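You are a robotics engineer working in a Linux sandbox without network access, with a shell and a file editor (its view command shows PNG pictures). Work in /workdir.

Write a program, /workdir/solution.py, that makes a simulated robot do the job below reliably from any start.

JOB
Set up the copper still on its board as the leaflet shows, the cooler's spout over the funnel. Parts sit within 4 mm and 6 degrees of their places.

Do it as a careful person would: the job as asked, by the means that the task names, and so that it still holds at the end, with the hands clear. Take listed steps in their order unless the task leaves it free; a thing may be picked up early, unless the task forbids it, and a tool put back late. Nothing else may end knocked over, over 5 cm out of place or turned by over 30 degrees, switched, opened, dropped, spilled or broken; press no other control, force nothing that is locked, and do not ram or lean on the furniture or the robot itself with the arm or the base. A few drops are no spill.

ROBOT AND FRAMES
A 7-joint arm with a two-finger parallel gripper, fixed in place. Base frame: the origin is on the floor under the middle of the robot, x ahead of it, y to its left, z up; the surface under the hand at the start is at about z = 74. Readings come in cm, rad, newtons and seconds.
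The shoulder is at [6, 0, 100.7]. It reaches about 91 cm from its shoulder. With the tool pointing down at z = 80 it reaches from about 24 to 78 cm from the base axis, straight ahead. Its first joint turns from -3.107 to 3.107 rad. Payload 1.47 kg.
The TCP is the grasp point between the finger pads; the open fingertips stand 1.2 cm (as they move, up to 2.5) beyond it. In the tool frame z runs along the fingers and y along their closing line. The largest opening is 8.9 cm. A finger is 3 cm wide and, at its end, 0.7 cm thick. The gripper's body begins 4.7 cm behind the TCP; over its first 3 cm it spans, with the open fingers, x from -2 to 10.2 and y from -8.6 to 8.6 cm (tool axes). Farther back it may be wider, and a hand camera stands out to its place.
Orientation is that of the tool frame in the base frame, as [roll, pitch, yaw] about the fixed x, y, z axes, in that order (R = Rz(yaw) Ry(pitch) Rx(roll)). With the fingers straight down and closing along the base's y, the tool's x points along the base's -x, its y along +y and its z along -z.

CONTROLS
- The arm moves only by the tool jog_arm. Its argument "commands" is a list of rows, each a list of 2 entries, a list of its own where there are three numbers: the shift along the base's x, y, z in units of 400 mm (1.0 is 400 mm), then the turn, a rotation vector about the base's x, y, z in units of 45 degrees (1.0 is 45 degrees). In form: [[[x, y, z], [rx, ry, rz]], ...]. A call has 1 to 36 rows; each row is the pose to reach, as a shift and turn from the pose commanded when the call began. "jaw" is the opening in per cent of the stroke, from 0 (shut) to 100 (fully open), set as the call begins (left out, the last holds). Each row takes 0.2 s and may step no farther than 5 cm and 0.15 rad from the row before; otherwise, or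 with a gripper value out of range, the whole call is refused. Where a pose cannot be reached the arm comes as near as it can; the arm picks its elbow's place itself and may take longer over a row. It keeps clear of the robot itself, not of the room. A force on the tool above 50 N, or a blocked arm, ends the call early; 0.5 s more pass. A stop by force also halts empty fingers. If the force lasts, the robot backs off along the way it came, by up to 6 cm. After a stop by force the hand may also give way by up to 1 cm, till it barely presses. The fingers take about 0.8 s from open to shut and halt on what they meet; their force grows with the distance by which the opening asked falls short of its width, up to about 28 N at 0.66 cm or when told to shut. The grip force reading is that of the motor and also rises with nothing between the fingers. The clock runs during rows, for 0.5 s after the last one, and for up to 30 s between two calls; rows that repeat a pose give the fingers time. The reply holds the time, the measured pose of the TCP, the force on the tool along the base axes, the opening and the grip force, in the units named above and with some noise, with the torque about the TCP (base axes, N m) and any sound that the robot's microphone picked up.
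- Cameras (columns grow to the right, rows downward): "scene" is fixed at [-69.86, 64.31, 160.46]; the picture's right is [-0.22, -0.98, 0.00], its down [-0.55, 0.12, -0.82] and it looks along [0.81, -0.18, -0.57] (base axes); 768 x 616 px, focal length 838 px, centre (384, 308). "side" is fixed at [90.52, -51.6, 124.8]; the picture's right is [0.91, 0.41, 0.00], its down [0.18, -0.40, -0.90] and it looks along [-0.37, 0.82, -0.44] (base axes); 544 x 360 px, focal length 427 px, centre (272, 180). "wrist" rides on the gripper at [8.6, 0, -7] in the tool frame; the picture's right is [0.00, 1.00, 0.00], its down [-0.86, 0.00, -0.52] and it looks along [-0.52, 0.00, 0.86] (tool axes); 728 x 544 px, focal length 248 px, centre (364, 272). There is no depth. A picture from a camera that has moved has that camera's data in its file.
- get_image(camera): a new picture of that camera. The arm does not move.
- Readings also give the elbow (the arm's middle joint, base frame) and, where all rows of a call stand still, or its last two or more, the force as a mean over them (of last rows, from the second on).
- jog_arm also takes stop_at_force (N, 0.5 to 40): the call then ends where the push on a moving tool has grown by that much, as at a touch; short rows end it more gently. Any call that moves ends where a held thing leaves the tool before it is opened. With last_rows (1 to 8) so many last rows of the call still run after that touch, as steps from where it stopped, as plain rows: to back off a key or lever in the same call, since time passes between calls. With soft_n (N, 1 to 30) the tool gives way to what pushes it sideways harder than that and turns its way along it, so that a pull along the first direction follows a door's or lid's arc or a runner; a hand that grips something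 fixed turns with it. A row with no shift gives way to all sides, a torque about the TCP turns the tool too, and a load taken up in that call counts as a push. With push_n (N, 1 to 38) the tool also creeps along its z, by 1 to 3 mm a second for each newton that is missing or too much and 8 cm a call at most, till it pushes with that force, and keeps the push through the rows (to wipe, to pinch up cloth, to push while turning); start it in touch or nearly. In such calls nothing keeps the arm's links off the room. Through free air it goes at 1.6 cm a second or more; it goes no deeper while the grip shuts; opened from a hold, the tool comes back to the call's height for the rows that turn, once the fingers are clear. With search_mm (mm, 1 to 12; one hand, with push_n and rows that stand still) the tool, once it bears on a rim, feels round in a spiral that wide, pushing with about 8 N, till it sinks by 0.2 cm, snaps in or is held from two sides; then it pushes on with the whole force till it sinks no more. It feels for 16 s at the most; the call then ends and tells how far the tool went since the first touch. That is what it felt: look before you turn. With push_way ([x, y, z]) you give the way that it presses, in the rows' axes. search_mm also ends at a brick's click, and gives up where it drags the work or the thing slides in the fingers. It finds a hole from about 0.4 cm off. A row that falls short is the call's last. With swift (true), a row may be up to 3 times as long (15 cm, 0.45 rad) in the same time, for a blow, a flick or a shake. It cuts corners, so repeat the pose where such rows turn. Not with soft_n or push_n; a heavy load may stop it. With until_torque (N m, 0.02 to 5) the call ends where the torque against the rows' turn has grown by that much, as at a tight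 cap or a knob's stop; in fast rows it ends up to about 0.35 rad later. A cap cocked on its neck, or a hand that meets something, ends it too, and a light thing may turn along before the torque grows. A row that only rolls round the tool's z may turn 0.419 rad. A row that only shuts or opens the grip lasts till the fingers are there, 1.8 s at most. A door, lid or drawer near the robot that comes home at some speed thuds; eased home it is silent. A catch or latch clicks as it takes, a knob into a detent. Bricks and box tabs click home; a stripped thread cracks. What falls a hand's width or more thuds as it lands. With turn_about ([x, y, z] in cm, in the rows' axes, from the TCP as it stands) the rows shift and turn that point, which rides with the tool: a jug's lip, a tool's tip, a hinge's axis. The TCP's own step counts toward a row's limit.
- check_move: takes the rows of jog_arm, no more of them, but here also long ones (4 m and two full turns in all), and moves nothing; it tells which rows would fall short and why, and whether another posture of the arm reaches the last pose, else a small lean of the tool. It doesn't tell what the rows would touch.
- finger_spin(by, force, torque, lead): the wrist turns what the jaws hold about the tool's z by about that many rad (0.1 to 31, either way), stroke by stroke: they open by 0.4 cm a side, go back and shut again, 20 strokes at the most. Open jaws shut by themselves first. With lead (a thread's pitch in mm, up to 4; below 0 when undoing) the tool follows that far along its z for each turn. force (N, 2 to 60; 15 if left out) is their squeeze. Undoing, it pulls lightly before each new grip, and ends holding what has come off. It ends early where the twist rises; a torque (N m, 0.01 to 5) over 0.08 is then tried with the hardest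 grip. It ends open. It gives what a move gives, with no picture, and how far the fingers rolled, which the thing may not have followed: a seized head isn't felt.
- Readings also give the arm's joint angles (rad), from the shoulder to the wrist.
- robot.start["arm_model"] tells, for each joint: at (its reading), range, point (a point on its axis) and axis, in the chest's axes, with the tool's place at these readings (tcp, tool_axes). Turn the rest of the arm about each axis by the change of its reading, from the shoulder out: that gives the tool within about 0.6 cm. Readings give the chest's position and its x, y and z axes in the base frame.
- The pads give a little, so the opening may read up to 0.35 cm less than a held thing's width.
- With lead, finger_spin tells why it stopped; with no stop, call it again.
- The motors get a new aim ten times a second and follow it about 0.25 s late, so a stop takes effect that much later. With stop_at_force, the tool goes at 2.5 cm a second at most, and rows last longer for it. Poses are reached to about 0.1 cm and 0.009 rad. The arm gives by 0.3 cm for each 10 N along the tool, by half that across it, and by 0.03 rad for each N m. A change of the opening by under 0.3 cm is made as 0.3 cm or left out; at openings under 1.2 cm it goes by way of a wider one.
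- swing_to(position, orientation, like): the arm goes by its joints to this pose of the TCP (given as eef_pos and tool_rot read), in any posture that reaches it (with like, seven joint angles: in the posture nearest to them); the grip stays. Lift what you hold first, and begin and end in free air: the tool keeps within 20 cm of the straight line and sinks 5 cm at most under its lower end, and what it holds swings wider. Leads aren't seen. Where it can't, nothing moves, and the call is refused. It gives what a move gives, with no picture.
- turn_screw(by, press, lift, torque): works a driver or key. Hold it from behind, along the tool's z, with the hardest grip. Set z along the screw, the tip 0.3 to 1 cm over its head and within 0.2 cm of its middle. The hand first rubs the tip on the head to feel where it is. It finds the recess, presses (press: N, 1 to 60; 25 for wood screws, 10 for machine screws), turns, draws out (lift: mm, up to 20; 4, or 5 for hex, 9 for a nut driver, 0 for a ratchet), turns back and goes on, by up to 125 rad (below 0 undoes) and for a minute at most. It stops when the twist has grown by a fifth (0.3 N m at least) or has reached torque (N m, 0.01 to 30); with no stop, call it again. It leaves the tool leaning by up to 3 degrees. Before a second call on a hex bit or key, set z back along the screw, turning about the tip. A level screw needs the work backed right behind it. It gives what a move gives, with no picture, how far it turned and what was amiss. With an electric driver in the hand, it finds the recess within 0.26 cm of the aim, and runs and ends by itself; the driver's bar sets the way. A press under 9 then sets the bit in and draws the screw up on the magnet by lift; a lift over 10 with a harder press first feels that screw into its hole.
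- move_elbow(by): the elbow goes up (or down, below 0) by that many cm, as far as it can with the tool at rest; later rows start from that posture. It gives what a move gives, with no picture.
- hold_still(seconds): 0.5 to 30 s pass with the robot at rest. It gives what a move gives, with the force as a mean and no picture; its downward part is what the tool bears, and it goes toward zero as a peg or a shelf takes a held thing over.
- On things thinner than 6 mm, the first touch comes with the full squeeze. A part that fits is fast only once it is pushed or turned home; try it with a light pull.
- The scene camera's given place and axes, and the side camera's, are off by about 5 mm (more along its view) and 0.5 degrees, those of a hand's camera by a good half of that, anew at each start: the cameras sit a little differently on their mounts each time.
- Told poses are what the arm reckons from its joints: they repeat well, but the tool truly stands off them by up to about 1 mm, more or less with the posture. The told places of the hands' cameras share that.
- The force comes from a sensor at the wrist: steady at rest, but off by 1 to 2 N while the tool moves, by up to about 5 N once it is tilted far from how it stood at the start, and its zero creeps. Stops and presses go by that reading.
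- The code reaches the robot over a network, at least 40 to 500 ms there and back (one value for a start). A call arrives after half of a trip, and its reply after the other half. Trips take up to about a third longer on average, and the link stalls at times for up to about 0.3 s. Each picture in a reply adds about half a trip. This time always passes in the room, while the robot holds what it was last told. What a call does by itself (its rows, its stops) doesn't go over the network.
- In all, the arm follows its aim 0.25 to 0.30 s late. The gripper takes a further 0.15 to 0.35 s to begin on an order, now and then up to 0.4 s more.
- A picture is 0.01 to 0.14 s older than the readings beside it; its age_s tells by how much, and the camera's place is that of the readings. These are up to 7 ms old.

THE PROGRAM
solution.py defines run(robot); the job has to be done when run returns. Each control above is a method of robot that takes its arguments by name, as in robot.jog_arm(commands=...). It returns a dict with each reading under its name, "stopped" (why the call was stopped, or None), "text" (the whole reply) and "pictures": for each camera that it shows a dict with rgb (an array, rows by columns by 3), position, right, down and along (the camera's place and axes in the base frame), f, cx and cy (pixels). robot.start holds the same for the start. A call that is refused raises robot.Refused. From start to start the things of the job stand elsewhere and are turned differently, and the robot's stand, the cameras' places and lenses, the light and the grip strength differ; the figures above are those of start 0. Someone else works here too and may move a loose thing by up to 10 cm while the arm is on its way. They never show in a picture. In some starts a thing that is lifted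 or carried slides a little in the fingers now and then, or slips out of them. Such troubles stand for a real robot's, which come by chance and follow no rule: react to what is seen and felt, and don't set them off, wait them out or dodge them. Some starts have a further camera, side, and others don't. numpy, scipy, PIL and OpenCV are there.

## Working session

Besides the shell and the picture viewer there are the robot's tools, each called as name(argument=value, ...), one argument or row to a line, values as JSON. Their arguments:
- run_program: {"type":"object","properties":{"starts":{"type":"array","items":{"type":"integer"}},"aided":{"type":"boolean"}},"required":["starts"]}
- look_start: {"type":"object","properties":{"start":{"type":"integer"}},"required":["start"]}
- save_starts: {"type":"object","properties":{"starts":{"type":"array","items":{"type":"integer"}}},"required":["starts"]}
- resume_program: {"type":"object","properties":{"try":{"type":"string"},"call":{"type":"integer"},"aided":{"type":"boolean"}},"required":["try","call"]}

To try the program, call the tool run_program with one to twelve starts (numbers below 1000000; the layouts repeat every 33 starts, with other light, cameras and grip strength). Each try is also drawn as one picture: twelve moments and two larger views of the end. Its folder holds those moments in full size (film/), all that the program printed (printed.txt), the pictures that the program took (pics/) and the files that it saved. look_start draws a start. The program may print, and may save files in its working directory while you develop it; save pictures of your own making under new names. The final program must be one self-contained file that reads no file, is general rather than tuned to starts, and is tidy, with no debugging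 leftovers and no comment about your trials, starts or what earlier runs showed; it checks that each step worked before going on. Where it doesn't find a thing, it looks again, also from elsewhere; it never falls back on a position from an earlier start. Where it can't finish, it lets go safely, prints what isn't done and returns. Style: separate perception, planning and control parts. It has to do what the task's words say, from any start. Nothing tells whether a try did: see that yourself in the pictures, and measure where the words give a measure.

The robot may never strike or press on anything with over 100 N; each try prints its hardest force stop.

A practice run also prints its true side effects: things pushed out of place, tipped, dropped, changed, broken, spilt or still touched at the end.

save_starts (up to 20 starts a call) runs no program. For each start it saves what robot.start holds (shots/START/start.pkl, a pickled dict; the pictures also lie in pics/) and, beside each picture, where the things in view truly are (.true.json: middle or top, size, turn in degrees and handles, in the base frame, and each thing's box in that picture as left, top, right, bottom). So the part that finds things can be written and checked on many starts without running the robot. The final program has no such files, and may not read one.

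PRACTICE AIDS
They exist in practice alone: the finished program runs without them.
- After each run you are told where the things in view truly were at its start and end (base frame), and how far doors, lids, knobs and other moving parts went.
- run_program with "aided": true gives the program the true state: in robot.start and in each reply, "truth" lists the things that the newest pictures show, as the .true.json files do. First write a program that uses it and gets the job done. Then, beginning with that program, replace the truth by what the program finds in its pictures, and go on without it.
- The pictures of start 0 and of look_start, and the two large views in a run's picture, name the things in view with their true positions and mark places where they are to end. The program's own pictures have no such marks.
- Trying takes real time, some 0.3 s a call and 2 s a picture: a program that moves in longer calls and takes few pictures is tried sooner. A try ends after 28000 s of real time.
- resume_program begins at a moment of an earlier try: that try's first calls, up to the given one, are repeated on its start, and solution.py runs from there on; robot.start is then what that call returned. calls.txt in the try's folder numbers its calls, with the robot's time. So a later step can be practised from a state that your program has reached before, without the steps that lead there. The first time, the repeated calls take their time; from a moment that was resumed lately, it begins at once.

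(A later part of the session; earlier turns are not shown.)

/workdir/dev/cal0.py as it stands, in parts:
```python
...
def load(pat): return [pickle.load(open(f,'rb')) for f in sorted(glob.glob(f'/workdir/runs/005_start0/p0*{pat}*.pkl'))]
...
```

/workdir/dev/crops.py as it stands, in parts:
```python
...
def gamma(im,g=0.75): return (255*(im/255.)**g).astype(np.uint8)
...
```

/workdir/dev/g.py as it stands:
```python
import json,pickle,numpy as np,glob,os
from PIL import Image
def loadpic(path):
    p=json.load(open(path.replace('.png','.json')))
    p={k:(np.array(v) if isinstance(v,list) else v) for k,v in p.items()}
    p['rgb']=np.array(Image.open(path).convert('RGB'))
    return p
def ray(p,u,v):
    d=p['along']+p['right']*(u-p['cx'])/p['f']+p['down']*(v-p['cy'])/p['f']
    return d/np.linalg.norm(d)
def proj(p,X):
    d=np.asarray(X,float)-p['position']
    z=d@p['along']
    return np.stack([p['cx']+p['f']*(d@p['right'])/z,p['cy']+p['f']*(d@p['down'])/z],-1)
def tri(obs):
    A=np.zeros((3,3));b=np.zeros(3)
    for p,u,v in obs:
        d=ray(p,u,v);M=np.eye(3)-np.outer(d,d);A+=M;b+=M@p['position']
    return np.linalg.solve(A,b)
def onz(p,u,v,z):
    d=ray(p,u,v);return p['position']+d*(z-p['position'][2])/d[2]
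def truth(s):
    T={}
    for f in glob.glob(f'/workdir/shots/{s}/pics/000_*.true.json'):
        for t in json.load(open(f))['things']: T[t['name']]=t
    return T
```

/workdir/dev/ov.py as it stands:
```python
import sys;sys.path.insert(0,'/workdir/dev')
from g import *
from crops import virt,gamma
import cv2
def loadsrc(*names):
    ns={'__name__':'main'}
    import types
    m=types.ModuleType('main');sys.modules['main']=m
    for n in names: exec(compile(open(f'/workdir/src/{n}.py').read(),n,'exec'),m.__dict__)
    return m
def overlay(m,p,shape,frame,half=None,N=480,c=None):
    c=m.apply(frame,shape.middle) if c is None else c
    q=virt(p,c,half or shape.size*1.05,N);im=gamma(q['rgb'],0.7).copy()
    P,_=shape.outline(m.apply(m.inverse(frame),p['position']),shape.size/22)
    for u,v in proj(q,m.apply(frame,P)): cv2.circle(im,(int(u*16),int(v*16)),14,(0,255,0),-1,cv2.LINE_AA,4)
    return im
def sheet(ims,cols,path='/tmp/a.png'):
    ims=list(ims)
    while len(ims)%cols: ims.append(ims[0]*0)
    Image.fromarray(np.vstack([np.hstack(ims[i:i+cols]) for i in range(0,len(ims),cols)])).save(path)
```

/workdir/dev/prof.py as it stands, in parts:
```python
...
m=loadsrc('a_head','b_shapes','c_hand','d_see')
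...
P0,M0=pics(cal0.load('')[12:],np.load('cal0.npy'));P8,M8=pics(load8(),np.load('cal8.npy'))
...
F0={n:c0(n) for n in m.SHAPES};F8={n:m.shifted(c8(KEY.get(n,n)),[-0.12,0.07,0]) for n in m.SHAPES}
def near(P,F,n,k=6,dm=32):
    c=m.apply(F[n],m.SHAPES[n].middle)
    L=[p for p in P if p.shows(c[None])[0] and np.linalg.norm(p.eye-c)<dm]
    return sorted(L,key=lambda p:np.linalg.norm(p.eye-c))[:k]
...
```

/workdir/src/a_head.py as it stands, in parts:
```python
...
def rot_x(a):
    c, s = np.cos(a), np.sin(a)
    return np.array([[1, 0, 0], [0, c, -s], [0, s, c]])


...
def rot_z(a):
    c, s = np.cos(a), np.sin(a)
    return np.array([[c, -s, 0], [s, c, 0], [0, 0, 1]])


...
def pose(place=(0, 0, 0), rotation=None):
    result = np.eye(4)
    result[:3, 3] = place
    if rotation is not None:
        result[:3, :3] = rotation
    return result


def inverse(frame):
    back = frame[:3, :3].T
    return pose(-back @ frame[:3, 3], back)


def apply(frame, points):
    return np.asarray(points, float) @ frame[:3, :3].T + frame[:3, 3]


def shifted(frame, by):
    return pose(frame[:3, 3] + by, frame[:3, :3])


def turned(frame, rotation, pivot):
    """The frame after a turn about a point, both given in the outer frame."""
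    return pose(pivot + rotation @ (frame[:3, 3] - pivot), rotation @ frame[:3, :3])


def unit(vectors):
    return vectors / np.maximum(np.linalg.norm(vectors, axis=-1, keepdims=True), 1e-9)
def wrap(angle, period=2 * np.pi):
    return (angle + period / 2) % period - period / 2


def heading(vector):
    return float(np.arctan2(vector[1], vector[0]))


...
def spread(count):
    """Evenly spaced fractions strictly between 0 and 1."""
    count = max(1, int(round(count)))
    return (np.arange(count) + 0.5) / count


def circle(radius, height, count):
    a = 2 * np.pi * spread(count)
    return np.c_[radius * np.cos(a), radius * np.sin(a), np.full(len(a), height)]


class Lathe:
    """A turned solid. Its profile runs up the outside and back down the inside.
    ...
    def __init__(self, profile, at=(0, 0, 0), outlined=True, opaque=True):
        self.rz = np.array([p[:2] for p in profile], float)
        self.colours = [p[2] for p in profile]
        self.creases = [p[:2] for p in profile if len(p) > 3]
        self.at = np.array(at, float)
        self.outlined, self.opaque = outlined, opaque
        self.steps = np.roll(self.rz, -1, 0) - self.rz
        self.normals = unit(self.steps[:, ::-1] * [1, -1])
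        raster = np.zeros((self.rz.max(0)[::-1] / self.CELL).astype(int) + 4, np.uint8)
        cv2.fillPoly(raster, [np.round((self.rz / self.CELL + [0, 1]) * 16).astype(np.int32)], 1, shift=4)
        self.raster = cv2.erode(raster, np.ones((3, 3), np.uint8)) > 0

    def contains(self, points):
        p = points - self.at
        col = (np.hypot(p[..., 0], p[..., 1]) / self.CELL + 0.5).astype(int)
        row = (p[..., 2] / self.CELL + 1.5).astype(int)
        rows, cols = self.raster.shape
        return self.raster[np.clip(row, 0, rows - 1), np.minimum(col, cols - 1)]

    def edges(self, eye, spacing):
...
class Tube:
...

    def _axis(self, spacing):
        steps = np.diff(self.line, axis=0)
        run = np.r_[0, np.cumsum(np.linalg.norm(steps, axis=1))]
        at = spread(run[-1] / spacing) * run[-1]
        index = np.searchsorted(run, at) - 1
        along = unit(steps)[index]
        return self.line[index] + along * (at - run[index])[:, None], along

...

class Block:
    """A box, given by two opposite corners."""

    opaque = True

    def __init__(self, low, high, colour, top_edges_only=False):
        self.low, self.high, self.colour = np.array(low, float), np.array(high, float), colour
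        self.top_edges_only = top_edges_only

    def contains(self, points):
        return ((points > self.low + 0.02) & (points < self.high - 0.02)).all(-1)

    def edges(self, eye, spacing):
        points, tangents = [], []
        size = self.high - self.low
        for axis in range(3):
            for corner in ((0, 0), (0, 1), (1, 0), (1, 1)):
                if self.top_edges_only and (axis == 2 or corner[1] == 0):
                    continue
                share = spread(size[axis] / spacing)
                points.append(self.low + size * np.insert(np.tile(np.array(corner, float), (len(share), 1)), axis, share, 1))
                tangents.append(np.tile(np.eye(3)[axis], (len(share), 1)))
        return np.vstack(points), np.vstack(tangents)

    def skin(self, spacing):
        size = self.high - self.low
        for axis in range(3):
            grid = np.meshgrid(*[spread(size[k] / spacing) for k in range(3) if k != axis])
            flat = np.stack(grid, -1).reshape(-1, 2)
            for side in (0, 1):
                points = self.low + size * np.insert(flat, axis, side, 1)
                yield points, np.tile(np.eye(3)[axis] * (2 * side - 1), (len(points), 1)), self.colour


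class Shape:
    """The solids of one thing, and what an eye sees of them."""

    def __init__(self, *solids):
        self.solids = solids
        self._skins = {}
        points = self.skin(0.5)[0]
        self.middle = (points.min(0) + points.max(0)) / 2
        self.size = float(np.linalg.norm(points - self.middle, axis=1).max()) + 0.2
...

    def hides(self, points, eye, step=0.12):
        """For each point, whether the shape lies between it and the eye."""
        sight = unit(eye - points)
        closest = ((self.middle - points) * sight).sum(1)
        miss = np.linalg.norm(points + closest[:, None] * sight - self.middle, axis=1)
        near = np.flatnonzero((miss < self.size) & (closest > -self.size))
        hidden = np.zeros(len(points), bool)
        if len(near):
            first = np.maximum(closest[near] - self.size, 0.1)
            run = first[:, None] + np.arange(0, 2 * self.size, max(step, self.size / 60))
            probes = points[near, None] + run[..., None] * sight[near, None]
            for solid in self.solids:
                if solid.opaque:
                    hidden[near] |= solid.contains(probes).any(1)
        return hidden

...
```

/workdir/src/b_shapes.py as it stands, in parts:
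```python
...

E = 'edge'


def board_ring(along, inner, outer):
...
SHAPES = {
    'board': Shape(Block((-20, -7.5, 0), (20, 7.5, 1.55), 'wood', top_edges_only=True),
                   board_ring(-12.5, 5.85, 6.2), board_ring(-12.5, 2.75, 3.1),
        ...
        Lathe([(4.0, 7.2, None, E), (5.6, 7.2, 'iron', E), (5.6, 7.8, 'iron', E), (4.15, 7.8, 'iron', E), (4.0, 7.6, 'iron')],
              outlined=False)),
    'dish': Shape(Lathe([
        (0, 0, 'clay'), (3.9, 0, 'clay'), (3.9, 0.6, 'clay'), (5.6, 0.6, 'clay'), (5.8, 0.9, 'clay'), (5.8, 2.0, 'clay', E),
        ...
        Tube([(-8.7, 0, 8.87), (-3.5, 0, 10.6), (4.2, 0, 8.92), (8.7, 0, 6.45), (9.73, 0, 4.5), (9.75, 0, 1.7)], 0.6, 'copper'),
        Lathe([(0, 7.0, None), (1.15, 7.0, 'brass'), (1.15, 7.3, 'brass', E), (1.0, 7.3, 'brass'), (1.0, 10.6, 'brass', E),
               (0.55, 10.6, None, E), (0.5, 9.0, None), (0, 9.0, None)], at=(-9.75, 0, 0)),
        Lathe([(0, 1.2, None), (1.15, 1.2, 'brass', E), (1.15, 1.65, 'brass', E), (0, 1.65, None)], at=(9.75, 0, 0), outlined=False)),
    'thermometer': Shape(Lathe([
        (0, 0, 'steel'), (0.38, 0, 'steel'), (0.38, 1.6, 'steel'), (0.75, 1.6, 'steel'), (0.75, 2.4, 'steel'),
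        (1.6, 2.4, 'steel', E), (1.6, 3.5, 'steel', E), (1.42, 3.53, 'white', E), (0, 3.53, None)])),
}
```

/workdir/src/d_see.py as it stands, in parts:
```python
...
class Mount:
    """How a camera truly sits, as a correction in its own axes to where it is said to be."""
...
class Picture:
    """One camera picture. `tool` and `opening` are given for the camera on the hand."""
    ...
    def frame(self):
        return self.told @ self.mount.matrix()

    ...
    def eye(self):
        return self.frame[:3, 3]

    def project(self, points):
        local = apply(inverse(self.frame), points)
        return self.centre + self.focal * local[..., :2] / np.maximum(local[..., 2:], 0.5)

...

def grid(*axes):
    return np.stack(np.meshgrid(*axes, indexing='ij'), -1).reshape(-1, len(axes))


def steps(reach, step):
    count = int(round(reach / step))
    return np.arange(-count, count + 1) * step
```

View /tmp/a.png

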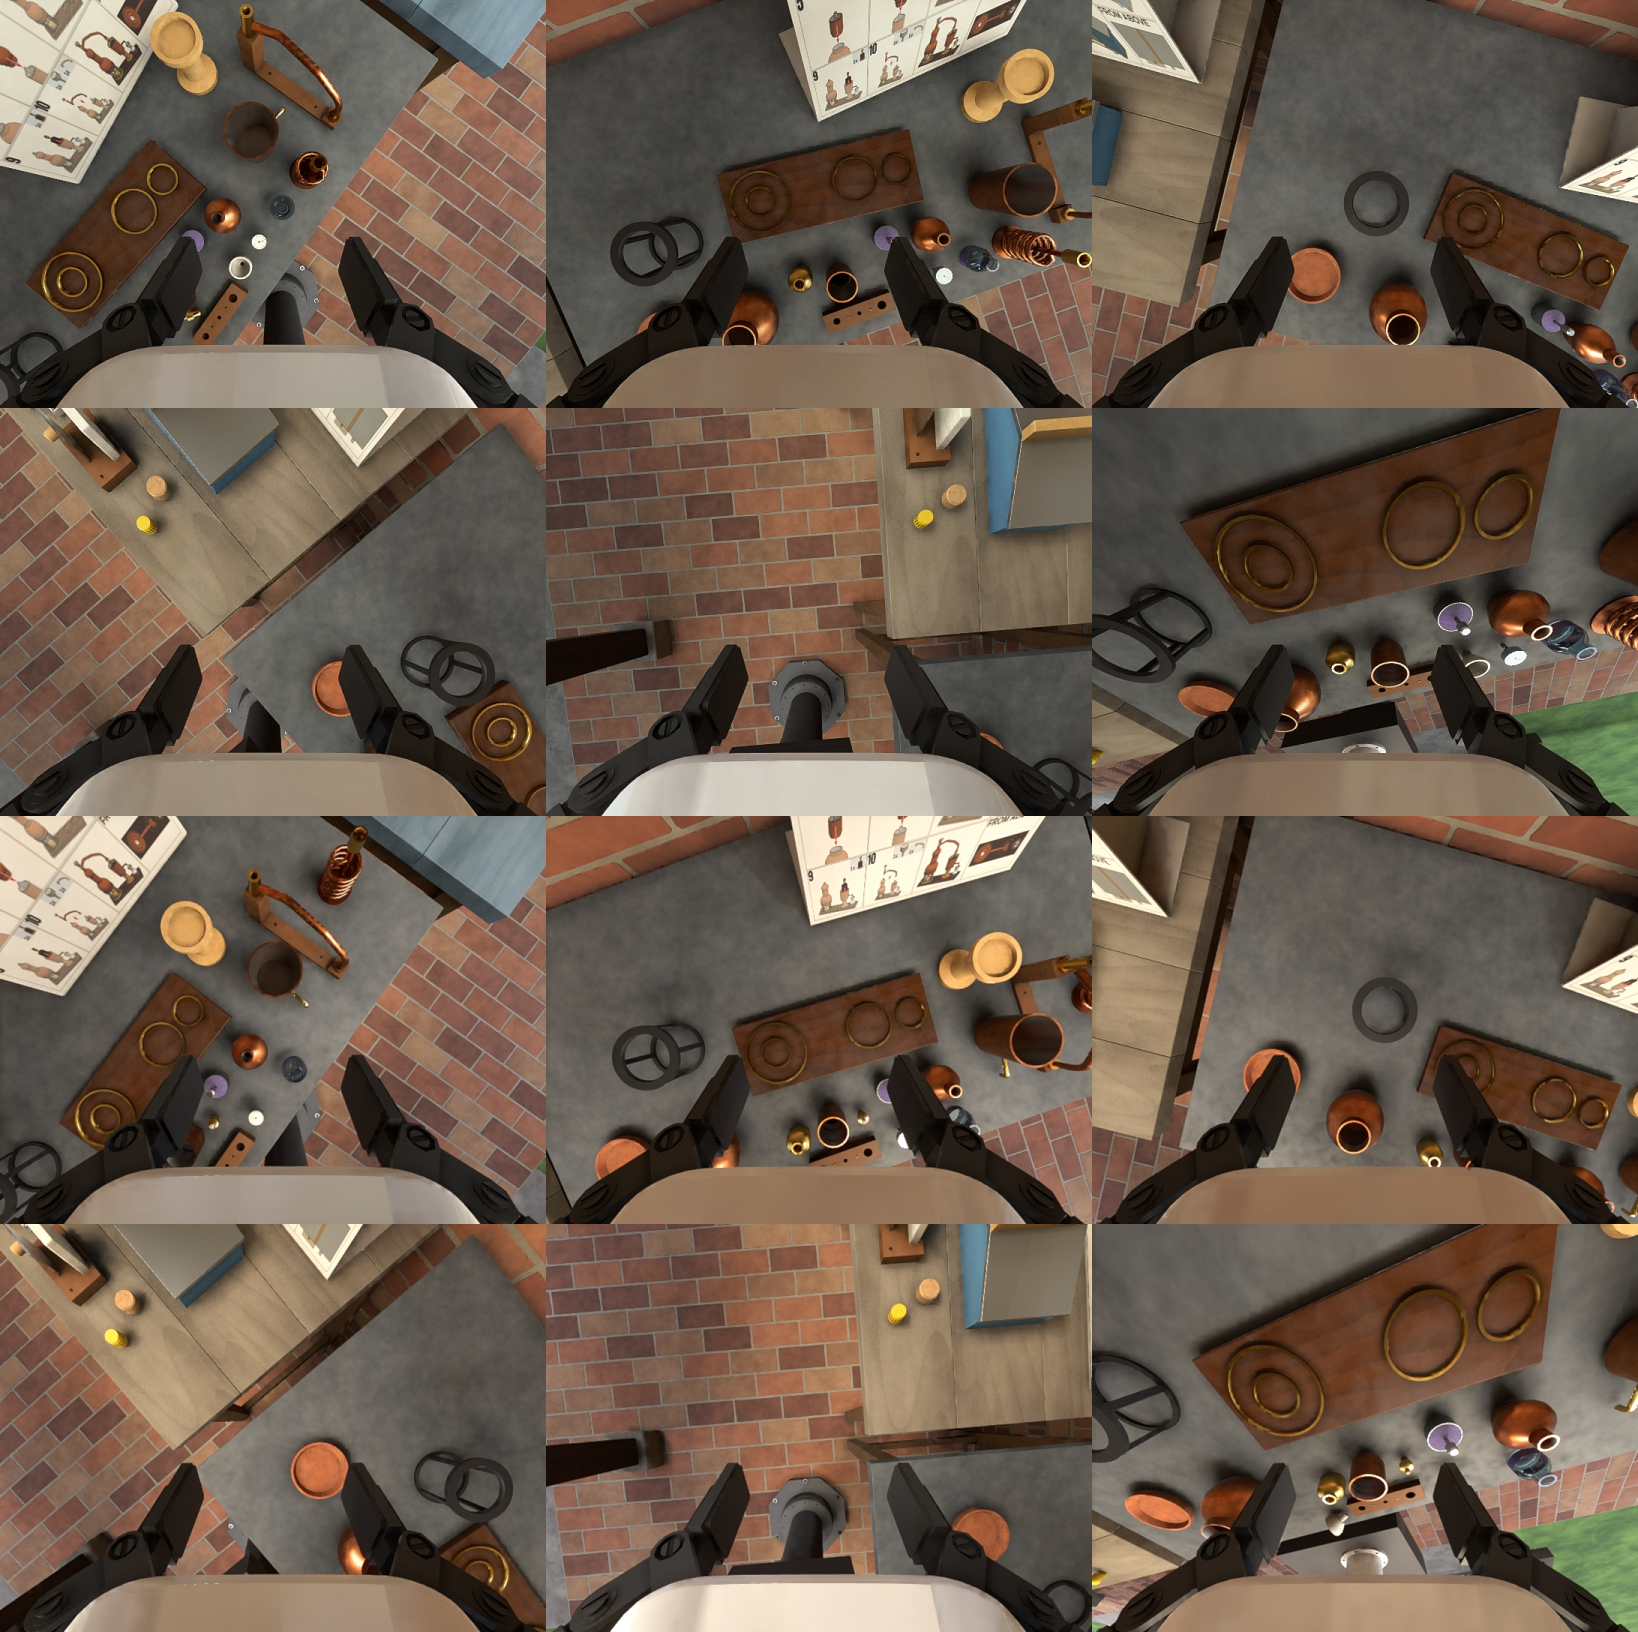

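```bash
cd /workdir/dev && cat > /tmp/v.py <<'E'
import sys;sys.path.insert(0,'/workdir/dev')
from prof import *
def rect(p,fr,z,xs,ys,s=22):
    X,Y=np.meshgrid(np.arange(xs[0],xs[1],1/s),np.arange(ys[1],ys[0],-1/s))
    uv=p.project(m.apply(fr,np.stack([X,Y,0*X+z],-1))).astype(np.float32)
    im=gamma(cv2.remap(p.rgb,uv[...,0],uv[...,1],cv2.INTER_CUBIC),.6).copy()
    for x in range(int(xs[0]),int(xs[1])+1):
        for y in range(int(ys[0]),int(ys[1])+1):
            cv2.circle(im,(int((x-xs[0])*s),int((ys[1]-y)*s)),2 if x%5==0 and y%5==0 else 1,(0,255,0) if x%5==0 or y%5==0 else (0,120,255),-1)
    return im
def side(p,fr,y,xs,zs,s=22):
    return rect(p,fr@m.pose((0,y,0),m.rot_x(np.pi/2)),0,xs,zs,s)
ims=[]
for P,F in((P0,F0),(P8,F8)):
    L=near(P,F,'pipe',3)
    L=sorted(L,key=lambda p:-p.eye[2])
    ims.append(rect(L[0],F['pipe'],0.4,(-14,14),(-7,7),26));ims.append(side(L[-1],F['pipe'],0,(-14,14),(-2,12),26))
    print([np.round(m.apply(m.inverse(F['pipe']),p.eye),1) for p in L])
for P,F in((P0,F0),(P8,F8)):
    L=near(P,F,'stand',2,50)
    ims.append(np.hstack([rect(p,F['stand'],0.6,(-7,7),(-7,7),26) for p in (L*2)[:2]]))
sheet(ims,2)
E
python3 /tmp/v.py
```

```text
[array([-1.8,  1.8, 31.7]), array([ 8.8, -0.2, 22. ]), array([ 21.2, -10.9,  16.1])]
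[array([-0.8, -5.9, 28.6]), array([ -8.1, -14.5,  22.4]), array([ -5.3, -25.7,  10.9])]
```

View /tmp/a.png

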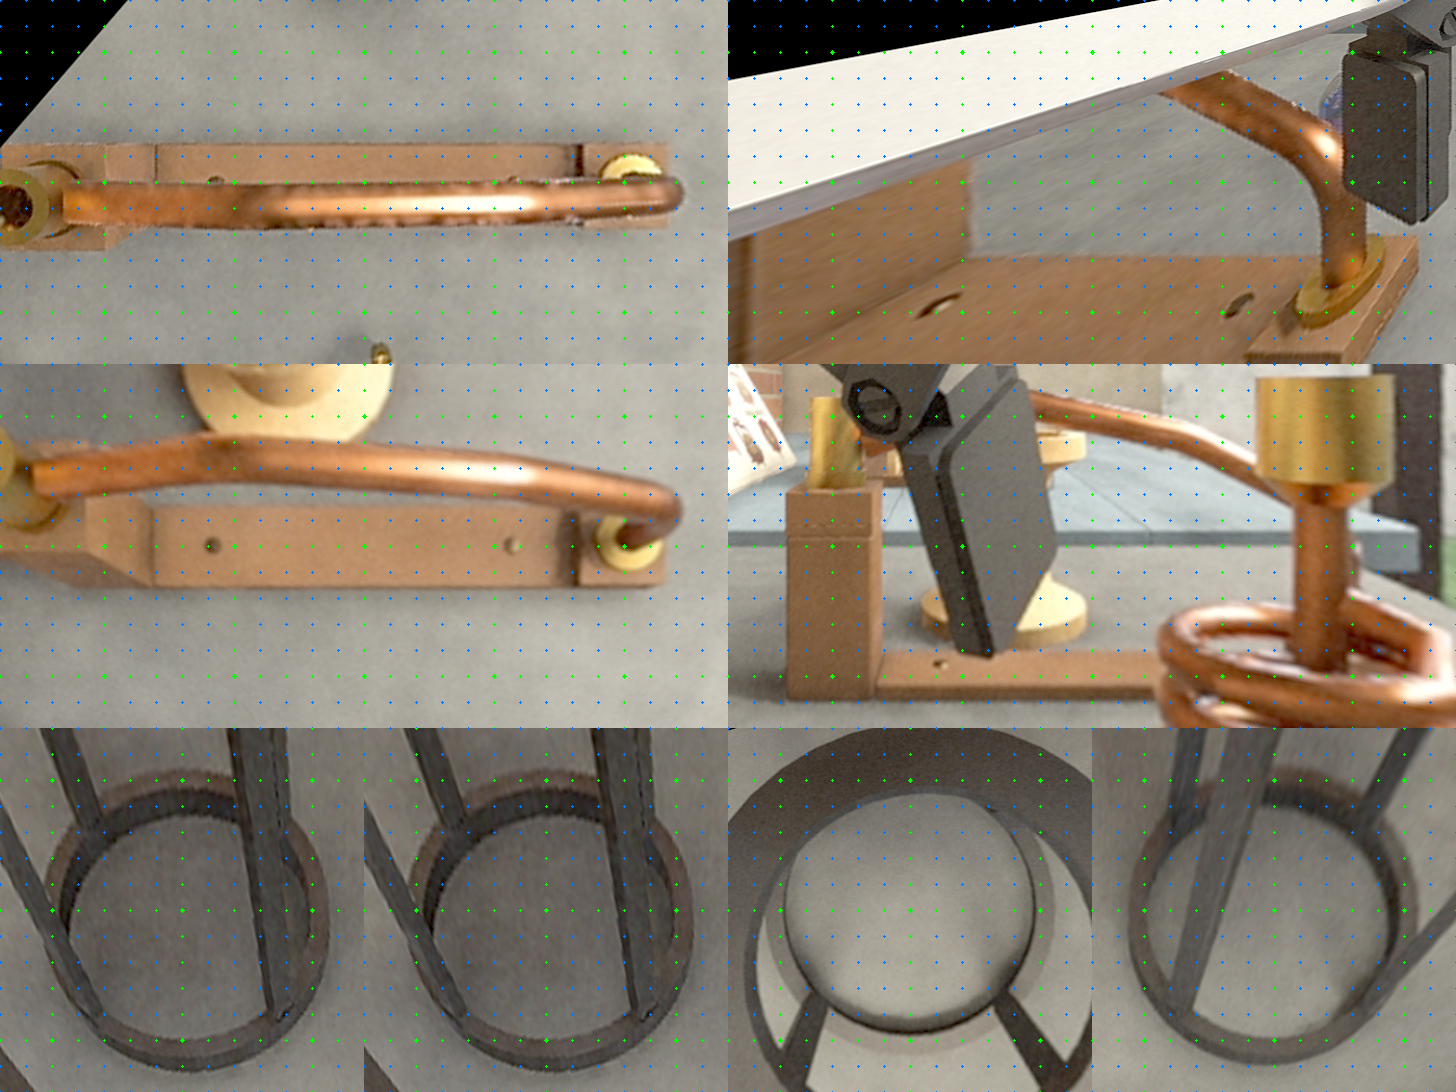

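```bash
cd /workdir/dev && cat > rectv.py <<'E'
import sys;sys.path.insert(0,'/workdir/dev')
from ov import *
m=loadsrc('a_head','b_shapes','c_hand','d_see')
def rect(p,fr,z,xs,ys,s=22,g=.6,dots=1):
    X,Y=np.meshgrid(np.arange(xs[0],xs[1],1/s),np.arange(ys[1],ys[0],-1/s))
    uv=p.project(m.apply(fr,np.stack([X,Y,0*X+z],-1))).astype(np.float32)
    im=gamma(cv2.remap(p.rgb,uv[...,0],uv[...,1],cv2.INTER_CUBIC),g).copy()
    if dots:
      for x in range(int(xs[0]),int(xs[1])+1):
        for y in range(int(ys[0]),int(ys[1])+1):
            if x%dots==0 and y%dots==0: cv2.circle(im,(int((x-xs[0])*s),int((ys[1]-y)*s)),2 if x%(5*dots)==0 and y%(5*dots)==0 else 1,(0,255,0) if x%(5*dots)==0 or y%(5*dots)==0 else (0,120,255),-1)
    return im
def wp(f,mt=None):
    p=pickle.load(open(f,'rb'));return m.Picture(p,mt or m.Mount(),m.pose(p['tcp'],p['R']),p['opening'])
E
cat > /tmp/v.py <<'E'
import sys;sys.path.insert(0,'/workdir/dev')
from rectv import *
ims=[]
mt=m.Mount();mt.error=np.load('cal0.npy')
fr=m.pose((29.5,24.5,74),m.rot_z(np.radians(-40)))
for k in (42,43): ims.append(rect(wp(glob.glob(f'../runs/005_start0/p0{k}*')[0],mt),fr,2.0,(-11,11),(-6,6),22))
for s in (34,45,50,57,60,59,37,56,63,65):
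    T={t['name']:t for t in pickle.load(open(f'../runs/007_start{s}/start.pkl','rb'))['truth']}
    c=np.array(T['herb column']['centre']);c[2]=74
    fr=m.pose(c,m.rot_z(np.radians(T['still board']['yaw'])))
    P=[wp(f) for f in sorted(glob.glob(f'../runs/007_start{s}/p*survey.pkl'))]
    p=min(P,key=lambda p:np.linalg.norm(p.eye-c))
    ims.append(rect(p,fr,2.0,(-22,22),(-12,12),11,dots=0))
sheet([cv2.resize(i,(484,264)) for i in ims],3)
E
python3 /tmp/v.py
```

```text
(no output)
```

View /tmp/a.png

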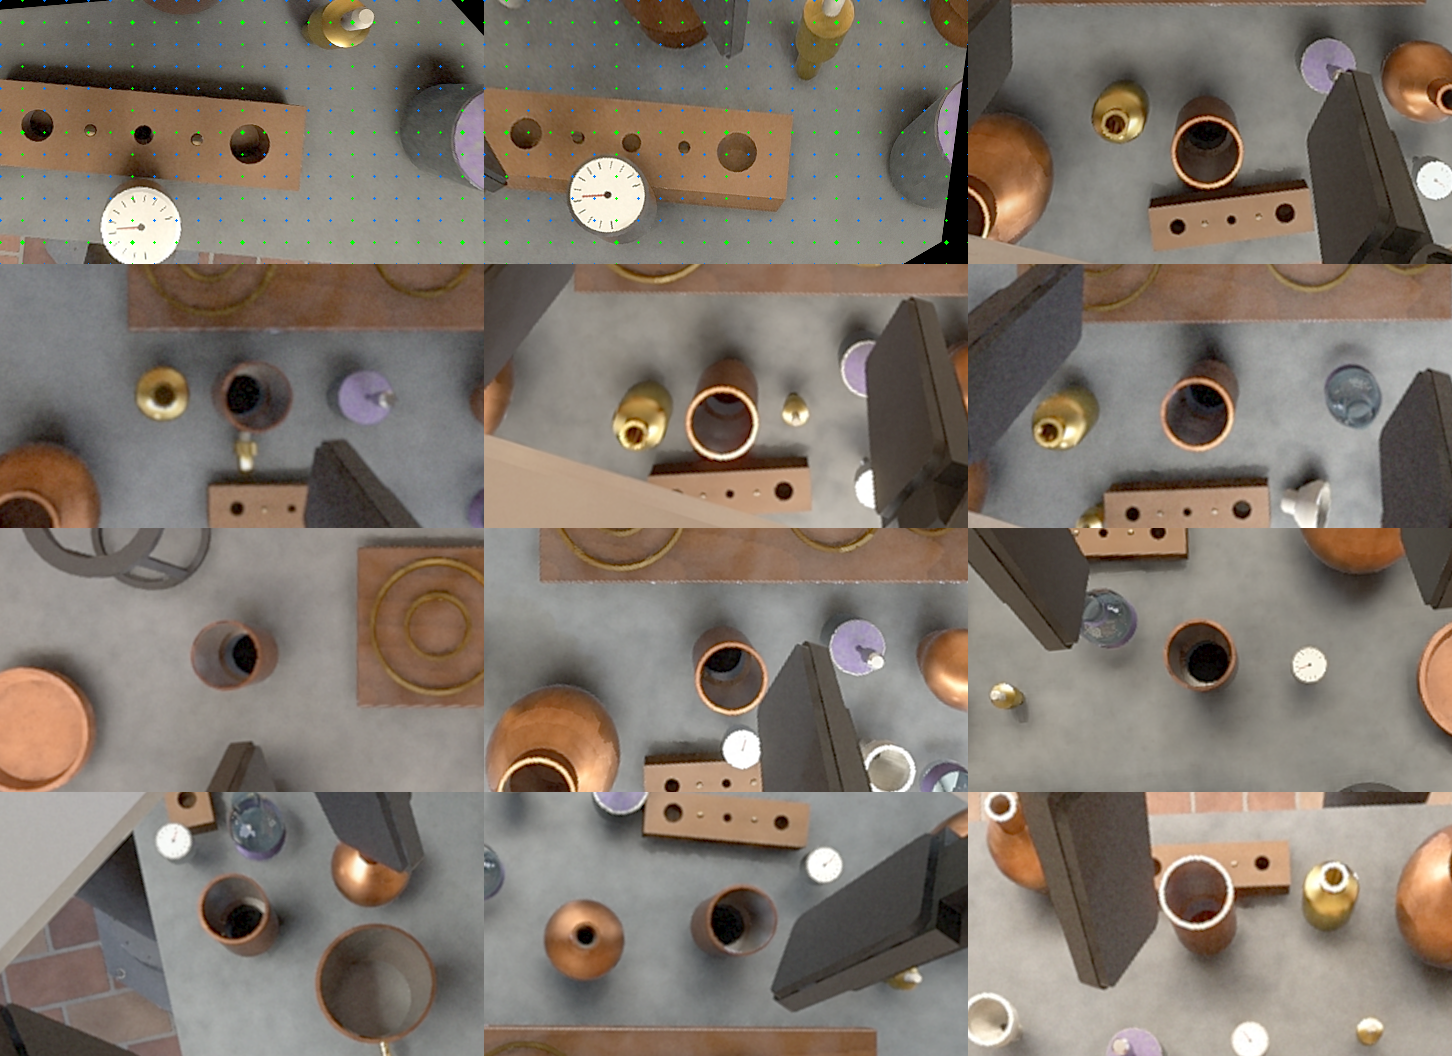

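```bash
cd /workdir/dev && cat > /tmp/v.py <<'E'
import sys;sys.path.insert(0,'/workdir/dev')
from rectv import *
from scipy.optimize import least_squares
for s in (0,1,4,23,25,32,8,30):
    p=loadpic(f'../shots/{s}/pics/000_scene.png')
    rgb=p['rgb'].astype(float)
    w=((rgb.min(2)>0.72*np.percentile(rgb.min(2),98))&(rgb.max(2)-rgb.min(2)<70)).astype(np.uint8)
    w=cv2.morphologyEx(w,cv2.MORPH_CLOSE,np.ones((3,3),np.uint8))
    T=truth(s);b=np.array(T['still board']['centre']);yaw=np.radians(T['still board']['yaw'])
    cs,_=cv2.findContours(w,cv2.RETR_EXTERNAL,cv2.CHAIN_APPROX_NONE)
    for c in cs:
        h=cv2.convexHull(c)
        if cv2.contourArea(h)<4000: continue
        q=cv2.approxPolyDP(h,4,True)[:,0].astype(float)
        if len(q)!=4: continue
        best=None
        for k in range(4):
          for sg in(1,-1):
            Q=np.roll(q[::sg],k,0)
            def f(x):
                L=np.array([[-x[3]/2,0,0],[x[3]/2,0,0],[x[3]/2,x[4],x[5]],[-x[3]/2,x[4],x[5]]])
                return (proj(p,L@m.rot_z(x[2]).T+[x[0],x[1],74.2])-Q).ravel()
            A,B=onz(p,*Q[0],74),onz(p,*Q[1],74)
            r=least_squares(f,[*(A+B)[:2]/2,m.heading(B-A),42,14,28])
            if r.x[5]>5 and r.x[4]>0 and(best is None or r.cost<best.cost): best=r
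        if best is not None and best.cost<30:
            x=best.x;print(s,np.round(x,1),round(best.cost,1),'rel',np.round(m.rot_z(-x[2])@np.r_[b[:2]-x[:2],0],1),round(np.degrees(m.wrap(x[2]-yaw))))
E
python3 /tmp/v.py
```

```text
0 [77.4 37.4 -0.7 42.8 14.8 26.2] 1.4 rel [-28.8 -15.3   0. ] 6
0 [131.1 -13.5  -0.8  41.2  14.7  26. ] 1.0 rel [-101.7  -19.4    0. ] 3
1 [ 74.6 -48.1  -1.5  42.5  15.1  26.1] 0.6 rel [-28.6 -12.4   0. ] 11
23 [ 75.4 -44.3  -1.6  41.5  14.7  26.2] 0.0 rel [-35.3 -13.9   0. ] -79
32 [ 79.2 -55.8  -1.6  42.7  15.   26.4] 0.1 rel [-20.9 -16.    0. ] -178
8 [ 82.7 -18.3  -1.5  42.9  15.   26.5] 0.9 rel [-25.4 -19.9   0. ] 3
30 [83.4 30.5 -0.9 42.3 14.5 25.7] 1.8 rel [-13.2 -17.1   0. ] 169
```

```bash
cd /workdir && python3 - <<'E'
s=open('src/a_head.py').read()
s=s.replace('''        self.raster = cv2.erode(raster, np.ones((3, 3), np.uint8)) > 0

    def contains(self, points):
        p = points - self.at
        col = (np.hypot(p[..., 0], p[..., 1]) / self.CELL + 0.5).astype(int)
        row = (p[..., 2] / self.CELL + 1.5).astype(int)
        rows, cols = self.raster.shape
        return self.raster[np.clip(row, 0, rows - 1), np.minimum(col, cols - 1)]
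''','''        outside, inside = (cv2.distanceTransform(r, cv2.DIST_L2, cv2.DIST_MASK_PRECISE) for r in (1 - raster, raster))
        self.raster = (outside - np.maximum(inside - 1, 0)) * self.CELL

    def distance(self, points):
        p = points - self.at
        col = (np.hypot(p[..., 0], p[..., 1]) / self.CELL + 0.5).astype(int)
        row = (p[..., 2] / self.CELL + 1.5).astype(int)
        rows, cols = self.raster.shape
        near_row, near_col = np.clip(row, 0, rows - 1), np.minimum(col, cols - 1)
        within = self.raster[near_row, near_col]
        return np.where(within < 0, within, np.hypot(within, self.CELL * np.hypot(row - near_row, col - near_col)))
''')
s=s.replace('''    def _axis(self, spacing):
        steps = np.diff''','''    def distance(self, points):
        nearest = np.full(points.shape[:-1], np.inf)
        for start, step in zip(self.line, np.diff(self.line, axis=0)):
            share = np.clip((points - start) @ step / (step @ step), 0, 1)
            nearest = np.minimum(nearest, np.linalg.norm(points - start - share[..., None] * step, axis=-1))
        return nearest - self.radius

    def _axis(self, spacing):
        steps = np.diff''')
a=s.index('class Block:');b=s.index('class Shape:')
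s=s[:a]+'''class Block:
    """A box, given by two opposite corners and a turn about the origin.

    `edged` names the edges that show in a picture: 'all', 'top' or 'upright'.
    """

    opaque = True

    def __init__(self, low, high, colour, edged='all', rotation=np.eye(3)):
        self.low, self.size = np.array(low, float), np.subtract(high, low)
        self.colour, self.edged, self.rotation = colour, edged, rotation

    def distance(self, points):
        beyond = np.abs(points @ self.rotation - self.low - self.size / 2) - self.size / 2
        return np.linalg.norm(np.maximum(beyond, 0), axis=-1) + np.minimum(beyond.max(-1), 0)

    def _point(self, shares):
        return (self.low + self.size * shares) @ self.rotation.T

    def edges(self, eye, spacing):
        points, tangents = [], []
        for axis in {'all': (0, 1, 2), 'top': (0, 1), 'upright': (2,)}[self.edged]:
            share = spread(self.size[axis] / spacing)
            for corner in ((0, 1), (1, 1)) if self.edged == 'top' else ((0, 0), (0, 1), (1, 0), (1, 1)):
                points.append(self._point(np.insert(np.tile(np.array(corner, float), (len(share), 1)), axis, share, 1)))
                tangents.append(np.tile(self.rotation[:, axis], (len(share), 1)))
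        return np.vstack(points), np.vstack(tangents)

    def skin(self, spacing):
        for axis in range(3):
            flat = grid(*[spread(self.size[k] / spacing) for k in range(3) if k != axis])
            for side in (0, 1):
                normal = self.rotation[:, axis] * (2 * side - 1)
                yield self._point(np.insert(flat, axis, side, 1)), np.tile(normal, (len(flat), 1)), self.colour


'''+s[b:]
s=s.replace("hidden[near] |= solid.contains(probes).any(1)","hidden[near] |= (solid.distance(probes) < -0.015).any(1)")
s=s.replace('''    def hides(self, points, eye, step=0.12):''','''    def distance(self, points):
        return np.min([solid.distance(points) for solid in self.solids], axis=0)

    def hides(self, points, eye, step=0.12):''')
s=s.replace('''def circle(radius''','''def grid(*axes):
    return np.stack(np.meshgrid(*axes, indexing='ij'), -1).reshape(-1, len(axes))


def steps(reach, step):
    count = int(round(reach / step))
    return np.arange(-count, count + 1) * step


def circle(radius''')
s=s.replace('''def inverse(frame):''','''def poses(places, rotations):
    result = np.tile(np.eye(4), (len(places), 1, 1))
    result[:, :3, 3], result[:, :3, :3] = places, rotations
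    return result


def inverse(frame):''')
s=s.replace('''def apply(frame, points):
    return np.asarray(points, float) @ frame[:3, :3].T + frame[:3, 3]


def shifted(frame, by):
    return pose(frame[:3, 3] + by, frame[:3, :3])
''','''def apply(frame, points):
    return np.asarray(points, float) @ frame[:3, :3].T + frame[:3, 3]


def apply_each(frames, points):
    """The same points in each of many frames."""
    return points @ frames[..., :3, :3].swapaxes(-1, -2) + frames[..., None, :3, 3]


def shifted(frames, by):
    result = np.array(frames)
    result[..., :3, 3] += by
    return result
''')
open('src/a_head.py','w').write(s)
s=open('src/d_see.py').read()
s=s[:s.index('\n\ndef grid(')]
open('src/d_see.py','w').write(s)
s=open('src/b_shapes.py').read()
s=s.replace("top_edges_only=True","'top'")
s=s.replace('''              outlined=False)),
    'dish\'''','''              outlined=False),
        *[Block((4.92, -0.45, 0.6), (5.5, 0.45, 7.2), 'iron', 'upright', rot_z(a)) for a in LEGS]),
    'dish\'''')
s=s.replace("E = 'edge'\n","E = 'edge'\nLEGS = np.radians([45, 135, 225, 315])\n")
s=s.replace('''        Lathe([(0, 7.0, None), (1.15, 7.0, 'brass'), (1.15, 7.3, 'brass', E),''','''        Lathe([(0, 5.8, None), (0.6, 5.8, None), (0.6, 7.0, None), (1.15, 7.0, 'brass'), (1.15, 7.3, 'brass', E),''')
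s=s.replace('''        Lathe([(0, 1.2, None), (1.15, 1.2, 'brass', E),''','''        Lathe([(0, 0, None), (0.6, 0, None), (0.6, 1.2, None), (1.15, 1.2, 'brass', E),''')
s=s.replace('''(0, 3.53, None)])),
}''','''(0, 3.53, None)])),
    'cradle': Shape(Block((-8.1, -1.6, -0.4), (8.3, 1.6, 0.4), 'wood', 'top'),
                    Block((-11.4, -1.6, -0.4), (-8.1, 1.6, 7.0), 'wood'),
                    Block((8.3, -1.6, -0.4), (11.5, 1.6, 1.2), 'wood', 'top')),
    'rack': Shape(Block((-7.2, -1.9, 0), (7.2, 1.9, 2.0), 'wood', 'top')),
    'leaflet': Shape(Block((-21.1, 0, -0.2), (21.1, 30.0, 0.1), 'paper', 'top', rot_x(np.radians(60.5)))),
}''')
open('src/b_shapes.py','w').write(s)
E
python3 - <<'E'
import pickle,glob,numpy as np
np.set_printoptions(suppress=True,linewidth=200)
for f in sorted(glob.glob('/workdir/runs/006_start8/p*.pkl'))+sorted(glob.glob('/workdir/runs/007_start34/p*.pkl')):
    p=pickle.load(open(f,'rb'));print(f[-18:],p['q'],p['tcp'],np.round(p['R'][:,2],2))
print({k:v for k,v in p.items() if k not in('rgb','truth')})
E
cat runs/007_start34/calls.txt | cut -c1-150; ls -l --time-style=full-iso runs/007_start34 runs/007_start45| cut -c24-
```

```text
8/p000_stand75.pkl [ 0.576  0.738  0.017  1.319 -0.012  1.086  0.595] [60.12 36.11 84.92] [-0.  0. -1.]
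8/p001_stand45.pkl [ 0.602  0.96   0.068  0.92  -0.059  1.262 -1.436] [62.06 41.24 85.54] [ 0.  0. -1.]
8/p002_stand25.pkl [ 0.742  0.831  0.009  1.276 -0.415  1.031 -1.482] [59.85 40.53 82.34] [ 0.26 -0.22 -0.94]
t8/p003_dish15.pkl [ 1.077  1.166  0.023  0.801 -0.595  1.169 -1.477] [49.3  59.3  79.68] [ 0.47 -0.17 -0.86]
rt8/p004_pot15.pkl [0.752 0.974 0.01  1.    0.026 1.693 0.065] [46.02 39.05 81.29] [-0.39 -0.32 -0.86]
_thermometer18.pkl [ 0.775 -0.009  0.003  2.635 -0.681  0.771 -0.757] [33.98 17.22 79.56] [ 0.23 -0.39 -0.89]
/p006_funnel18.pkl [-0.262  0.03   0.002  2.571  0.581  0.848  0.675] [38.98 -1.11 79.82] [-0.08  0.45 -0.89]
/p007_column15.pkl [ 0.302  0.609  0.014  1.682 -0.023  1.372 -0.014] [50.01 13.93 79.71] [-0.47 -0.17 -0.87]
/p008_helmet15.pkl [-0.159  0.578 -0.009  1.738 -0.077  1.346 -0.129] [50.29 -9.23 79.67] [-0.5   0.   -0.87]
8/p009_flask18.pkl [ 0.145 -0.171  0.014  2.817 -0.826  0.668 -0.88 ] [35.91 -2.2  79.82] [ 0.07 -0.45 -0.89]
t8/p010_coil70.pkl [-0.389  0.26  -0.01   2.068  0.003  0.812  1.689] [ 52.5  -19.6   85.08] [ 0. -0. -1.]
t8/p011_coil20.pkl [-0.213  0.394 -0.028  1.965 -0.497  0.977 -0.962] [ 52.48 -19.46  82.68] [-0.22 -0.36 -0.91]
/p012_bucket15.pkl [-0.075  0.958  0.007  1.086 -0.567  1.216 -1.232] [ 72.12 -15.66  81.9 ] [-0.09 -0.49 -0.87]
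013_pedestal15.pkl [-1.065  0.857 -0.045  1.206  0.574  1.262  1.117] [ 45.07 -51.89  83.56] [ 0.38  0.32 -0.87]
t8/p014_pipe75.pkl [-0.716  0.44   0.024  1.471 -0.01   1.232 -2.087] [ 51.75 -38.3   96.22] [ 0.  0. -1.]
t8/p015_pipe45.pkl [-0.539  0.428  0.023  1.667 -0.012  1.049 -1.559] [ 56.35 -28.82  90.08] [-0.  0. -1.]
t8/p016_pipe25.pkl [-0.269  0.524 -0.007  1.581 -0.377  1.15  -1.148] [ 59.91 -22.73  88.49] [-0.17 -0.3  -0.94]
34/p000_survey.pkl [-0.859 -0.19  -0.098  2.257 -0.026  0.574  0.016] [ 35.85 -42.56 103.03] [ 0.28 -0.39 -0.88]
34/p001_survey.pkl [-0.513 -0.19   0.159  2.255  0.047  0.578 -0.028] [ 54.79 -17.77 102.94] [ 0.45 -0.17 -0.88]
34/p002_survey.pkl [-0.197 -0.211  0.44   2.253  0.173  0.579 -0.127] [ 56.23  13.45 103.06] [ 0.47  0.13 -0.88]
34/p003_survey.pkl [ 0.12  -0.25   0.717  2.246  0.293  0.599 -0.204] [ 39.44  39.84 102.97] [ 0.31  0.37 -0.88]
34/p004_survey.pkl [ 0.482 -0.326  0.935  2.234  0.464  0.642 -0.339] [ 10.55  51.73 103.02] [ 0.04  0.47 -0.88]
art34/p005_cal.pkl [-0.471  0.278  0.122  1.829 -0.042  1.045  0.033] [ 56.37 -19.05  91.97] [-0.01  0.   -1.  ]
art34/p006_cal.pkl [-0.241  0.269 -0.136  1.843  0.04   1.033  2.068] [ 56.22 -19.2   91.98] [-0. -0. -1.]
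art34/p007_cal.pkl [-0.672  0.279  0.344  1.845 -0.113  1.033 -2.018] [ 56.27 -19.01  92.01] [ 0. -0. -1.]
{'position': array([ 54.91, -10.55,  98.91]), 'right': array([ 0.9868,  0.1617, -0.0007]), 'down': array([ 0.1383, -0.8421,  0.5212]), 'along': array([ 0.0836, -0.5145, -0.8534]), 'f': 247.9, 'cx': 364.0, 'cy': 272.0, 'age_s': 0.112, 'tcp': array([ 56.27, -19.01,  92.01]), 'R': array([[-0.16346472,  0.98654843,  0.0012192 ],
       [ 0.98653651,  0.16346876, -0.00486614],
       [-0.00499998,  0.00040734, -0.99998742]]), 'q': array([-0.672,  0.279,  0.344,  1.845, -0.113,  1.033, -2.018]), 'opening': 8.87}
1 0.8 s jog_arm
2 4.2 s swing_to
3 5.2 s jog_arm
4 5.3 s get_image
5 7.3 s jog_arm
6 7.4 s get_image
7 9.7 s jog_arm
8 9.8 s get_image
9 11.9 s jog_arm
10 11.9 s get_image
11 14.8 s jog_arm
12 14.8 s get_image
13 18.5 s jog_arm
14 22.1 s jog_arm
15 22.1 s get_image
16 26.6 s jog_arm
17 26.7 s get_image
18 30.3 s jog_arm
19 34.1 s jog_arm
20 34.2 s get_image


t     360 1970-01-01 00:00:00.000000000 +0000 calls.txt
t    4096 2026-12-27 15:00:21.579596046 +0000 film
t 1382355 1970-01-01 00:00:00.000000000 +0000 film.png
t 1190971 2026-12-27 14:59:46.172863565 +0000 p000_survey.pkl
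t 1190971 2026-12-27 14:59:48.877886748 +0000 p001_survey.pkl
t 1190971 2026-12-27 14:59:51.927953223 +0000 p002_survey.pkl
t 1190971 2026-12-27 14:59:55.883597200 +0000 p003_survey.pkl
t 1190971 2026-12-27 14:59:59.147597053 +0000 p004_survey.pkl
t 1190971 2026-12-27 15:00:05.311596776 +0000 p005_cal.pkl
t 1190971 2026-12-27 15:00:09.158980675 +0000 p006_cal.pkl
t 1190971 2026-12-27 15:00:14.938848007 +0000 p007_cal.pkl
t    4096 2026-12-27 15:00:14.918269881 +0000 pics
t     121 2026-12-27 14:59:43.651597749 +0000 printed.txt
t     963 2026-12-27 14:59:39.842385718 +0000 solution.py
t 3199993 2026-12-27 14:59:41.131597862 +0000 start.pkl



t     379 1970-01-01 00:00:00.000000000 +0000 calls.txt
t    4096 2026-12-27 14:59:33.919598186 +0000 film
t 1414189 1970-01-01 00:00:00.000000000 +0000 film.png
t 1190971 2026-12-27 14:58:54.849230179 +0000 p000_survey.pkl
t 1190971 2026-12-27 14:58:57.301812589 +0000 p001_survey.pkl
t 1190971 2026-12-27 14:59:01.407644699 +0000 p002_survey.pkl
t 1190971 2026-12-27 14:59:03.889338231 +0000 p003_survey.pkl
t 1190971 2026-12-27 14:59:06.681981390 +0000 p004_survey.pkl
t 1190971 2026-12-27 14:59:13.007599125 +0000 p005_cal.pkl
t 1190971 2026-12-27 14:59:17.379598929 +0000 p006_cal.pkl
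t 1190971 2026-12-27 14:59:25.174047488 +0000 p007_cal.pkl
t    4096 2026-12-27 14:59:25.140569283 +0000 pics
t     121 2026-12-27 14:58:50.799600123 +0000 printed.txt
t     963 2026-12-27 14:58:46.688213340 +0000 solution.py
t 3199992 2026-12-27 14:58:48.221455590 +0000 start.pkl
```

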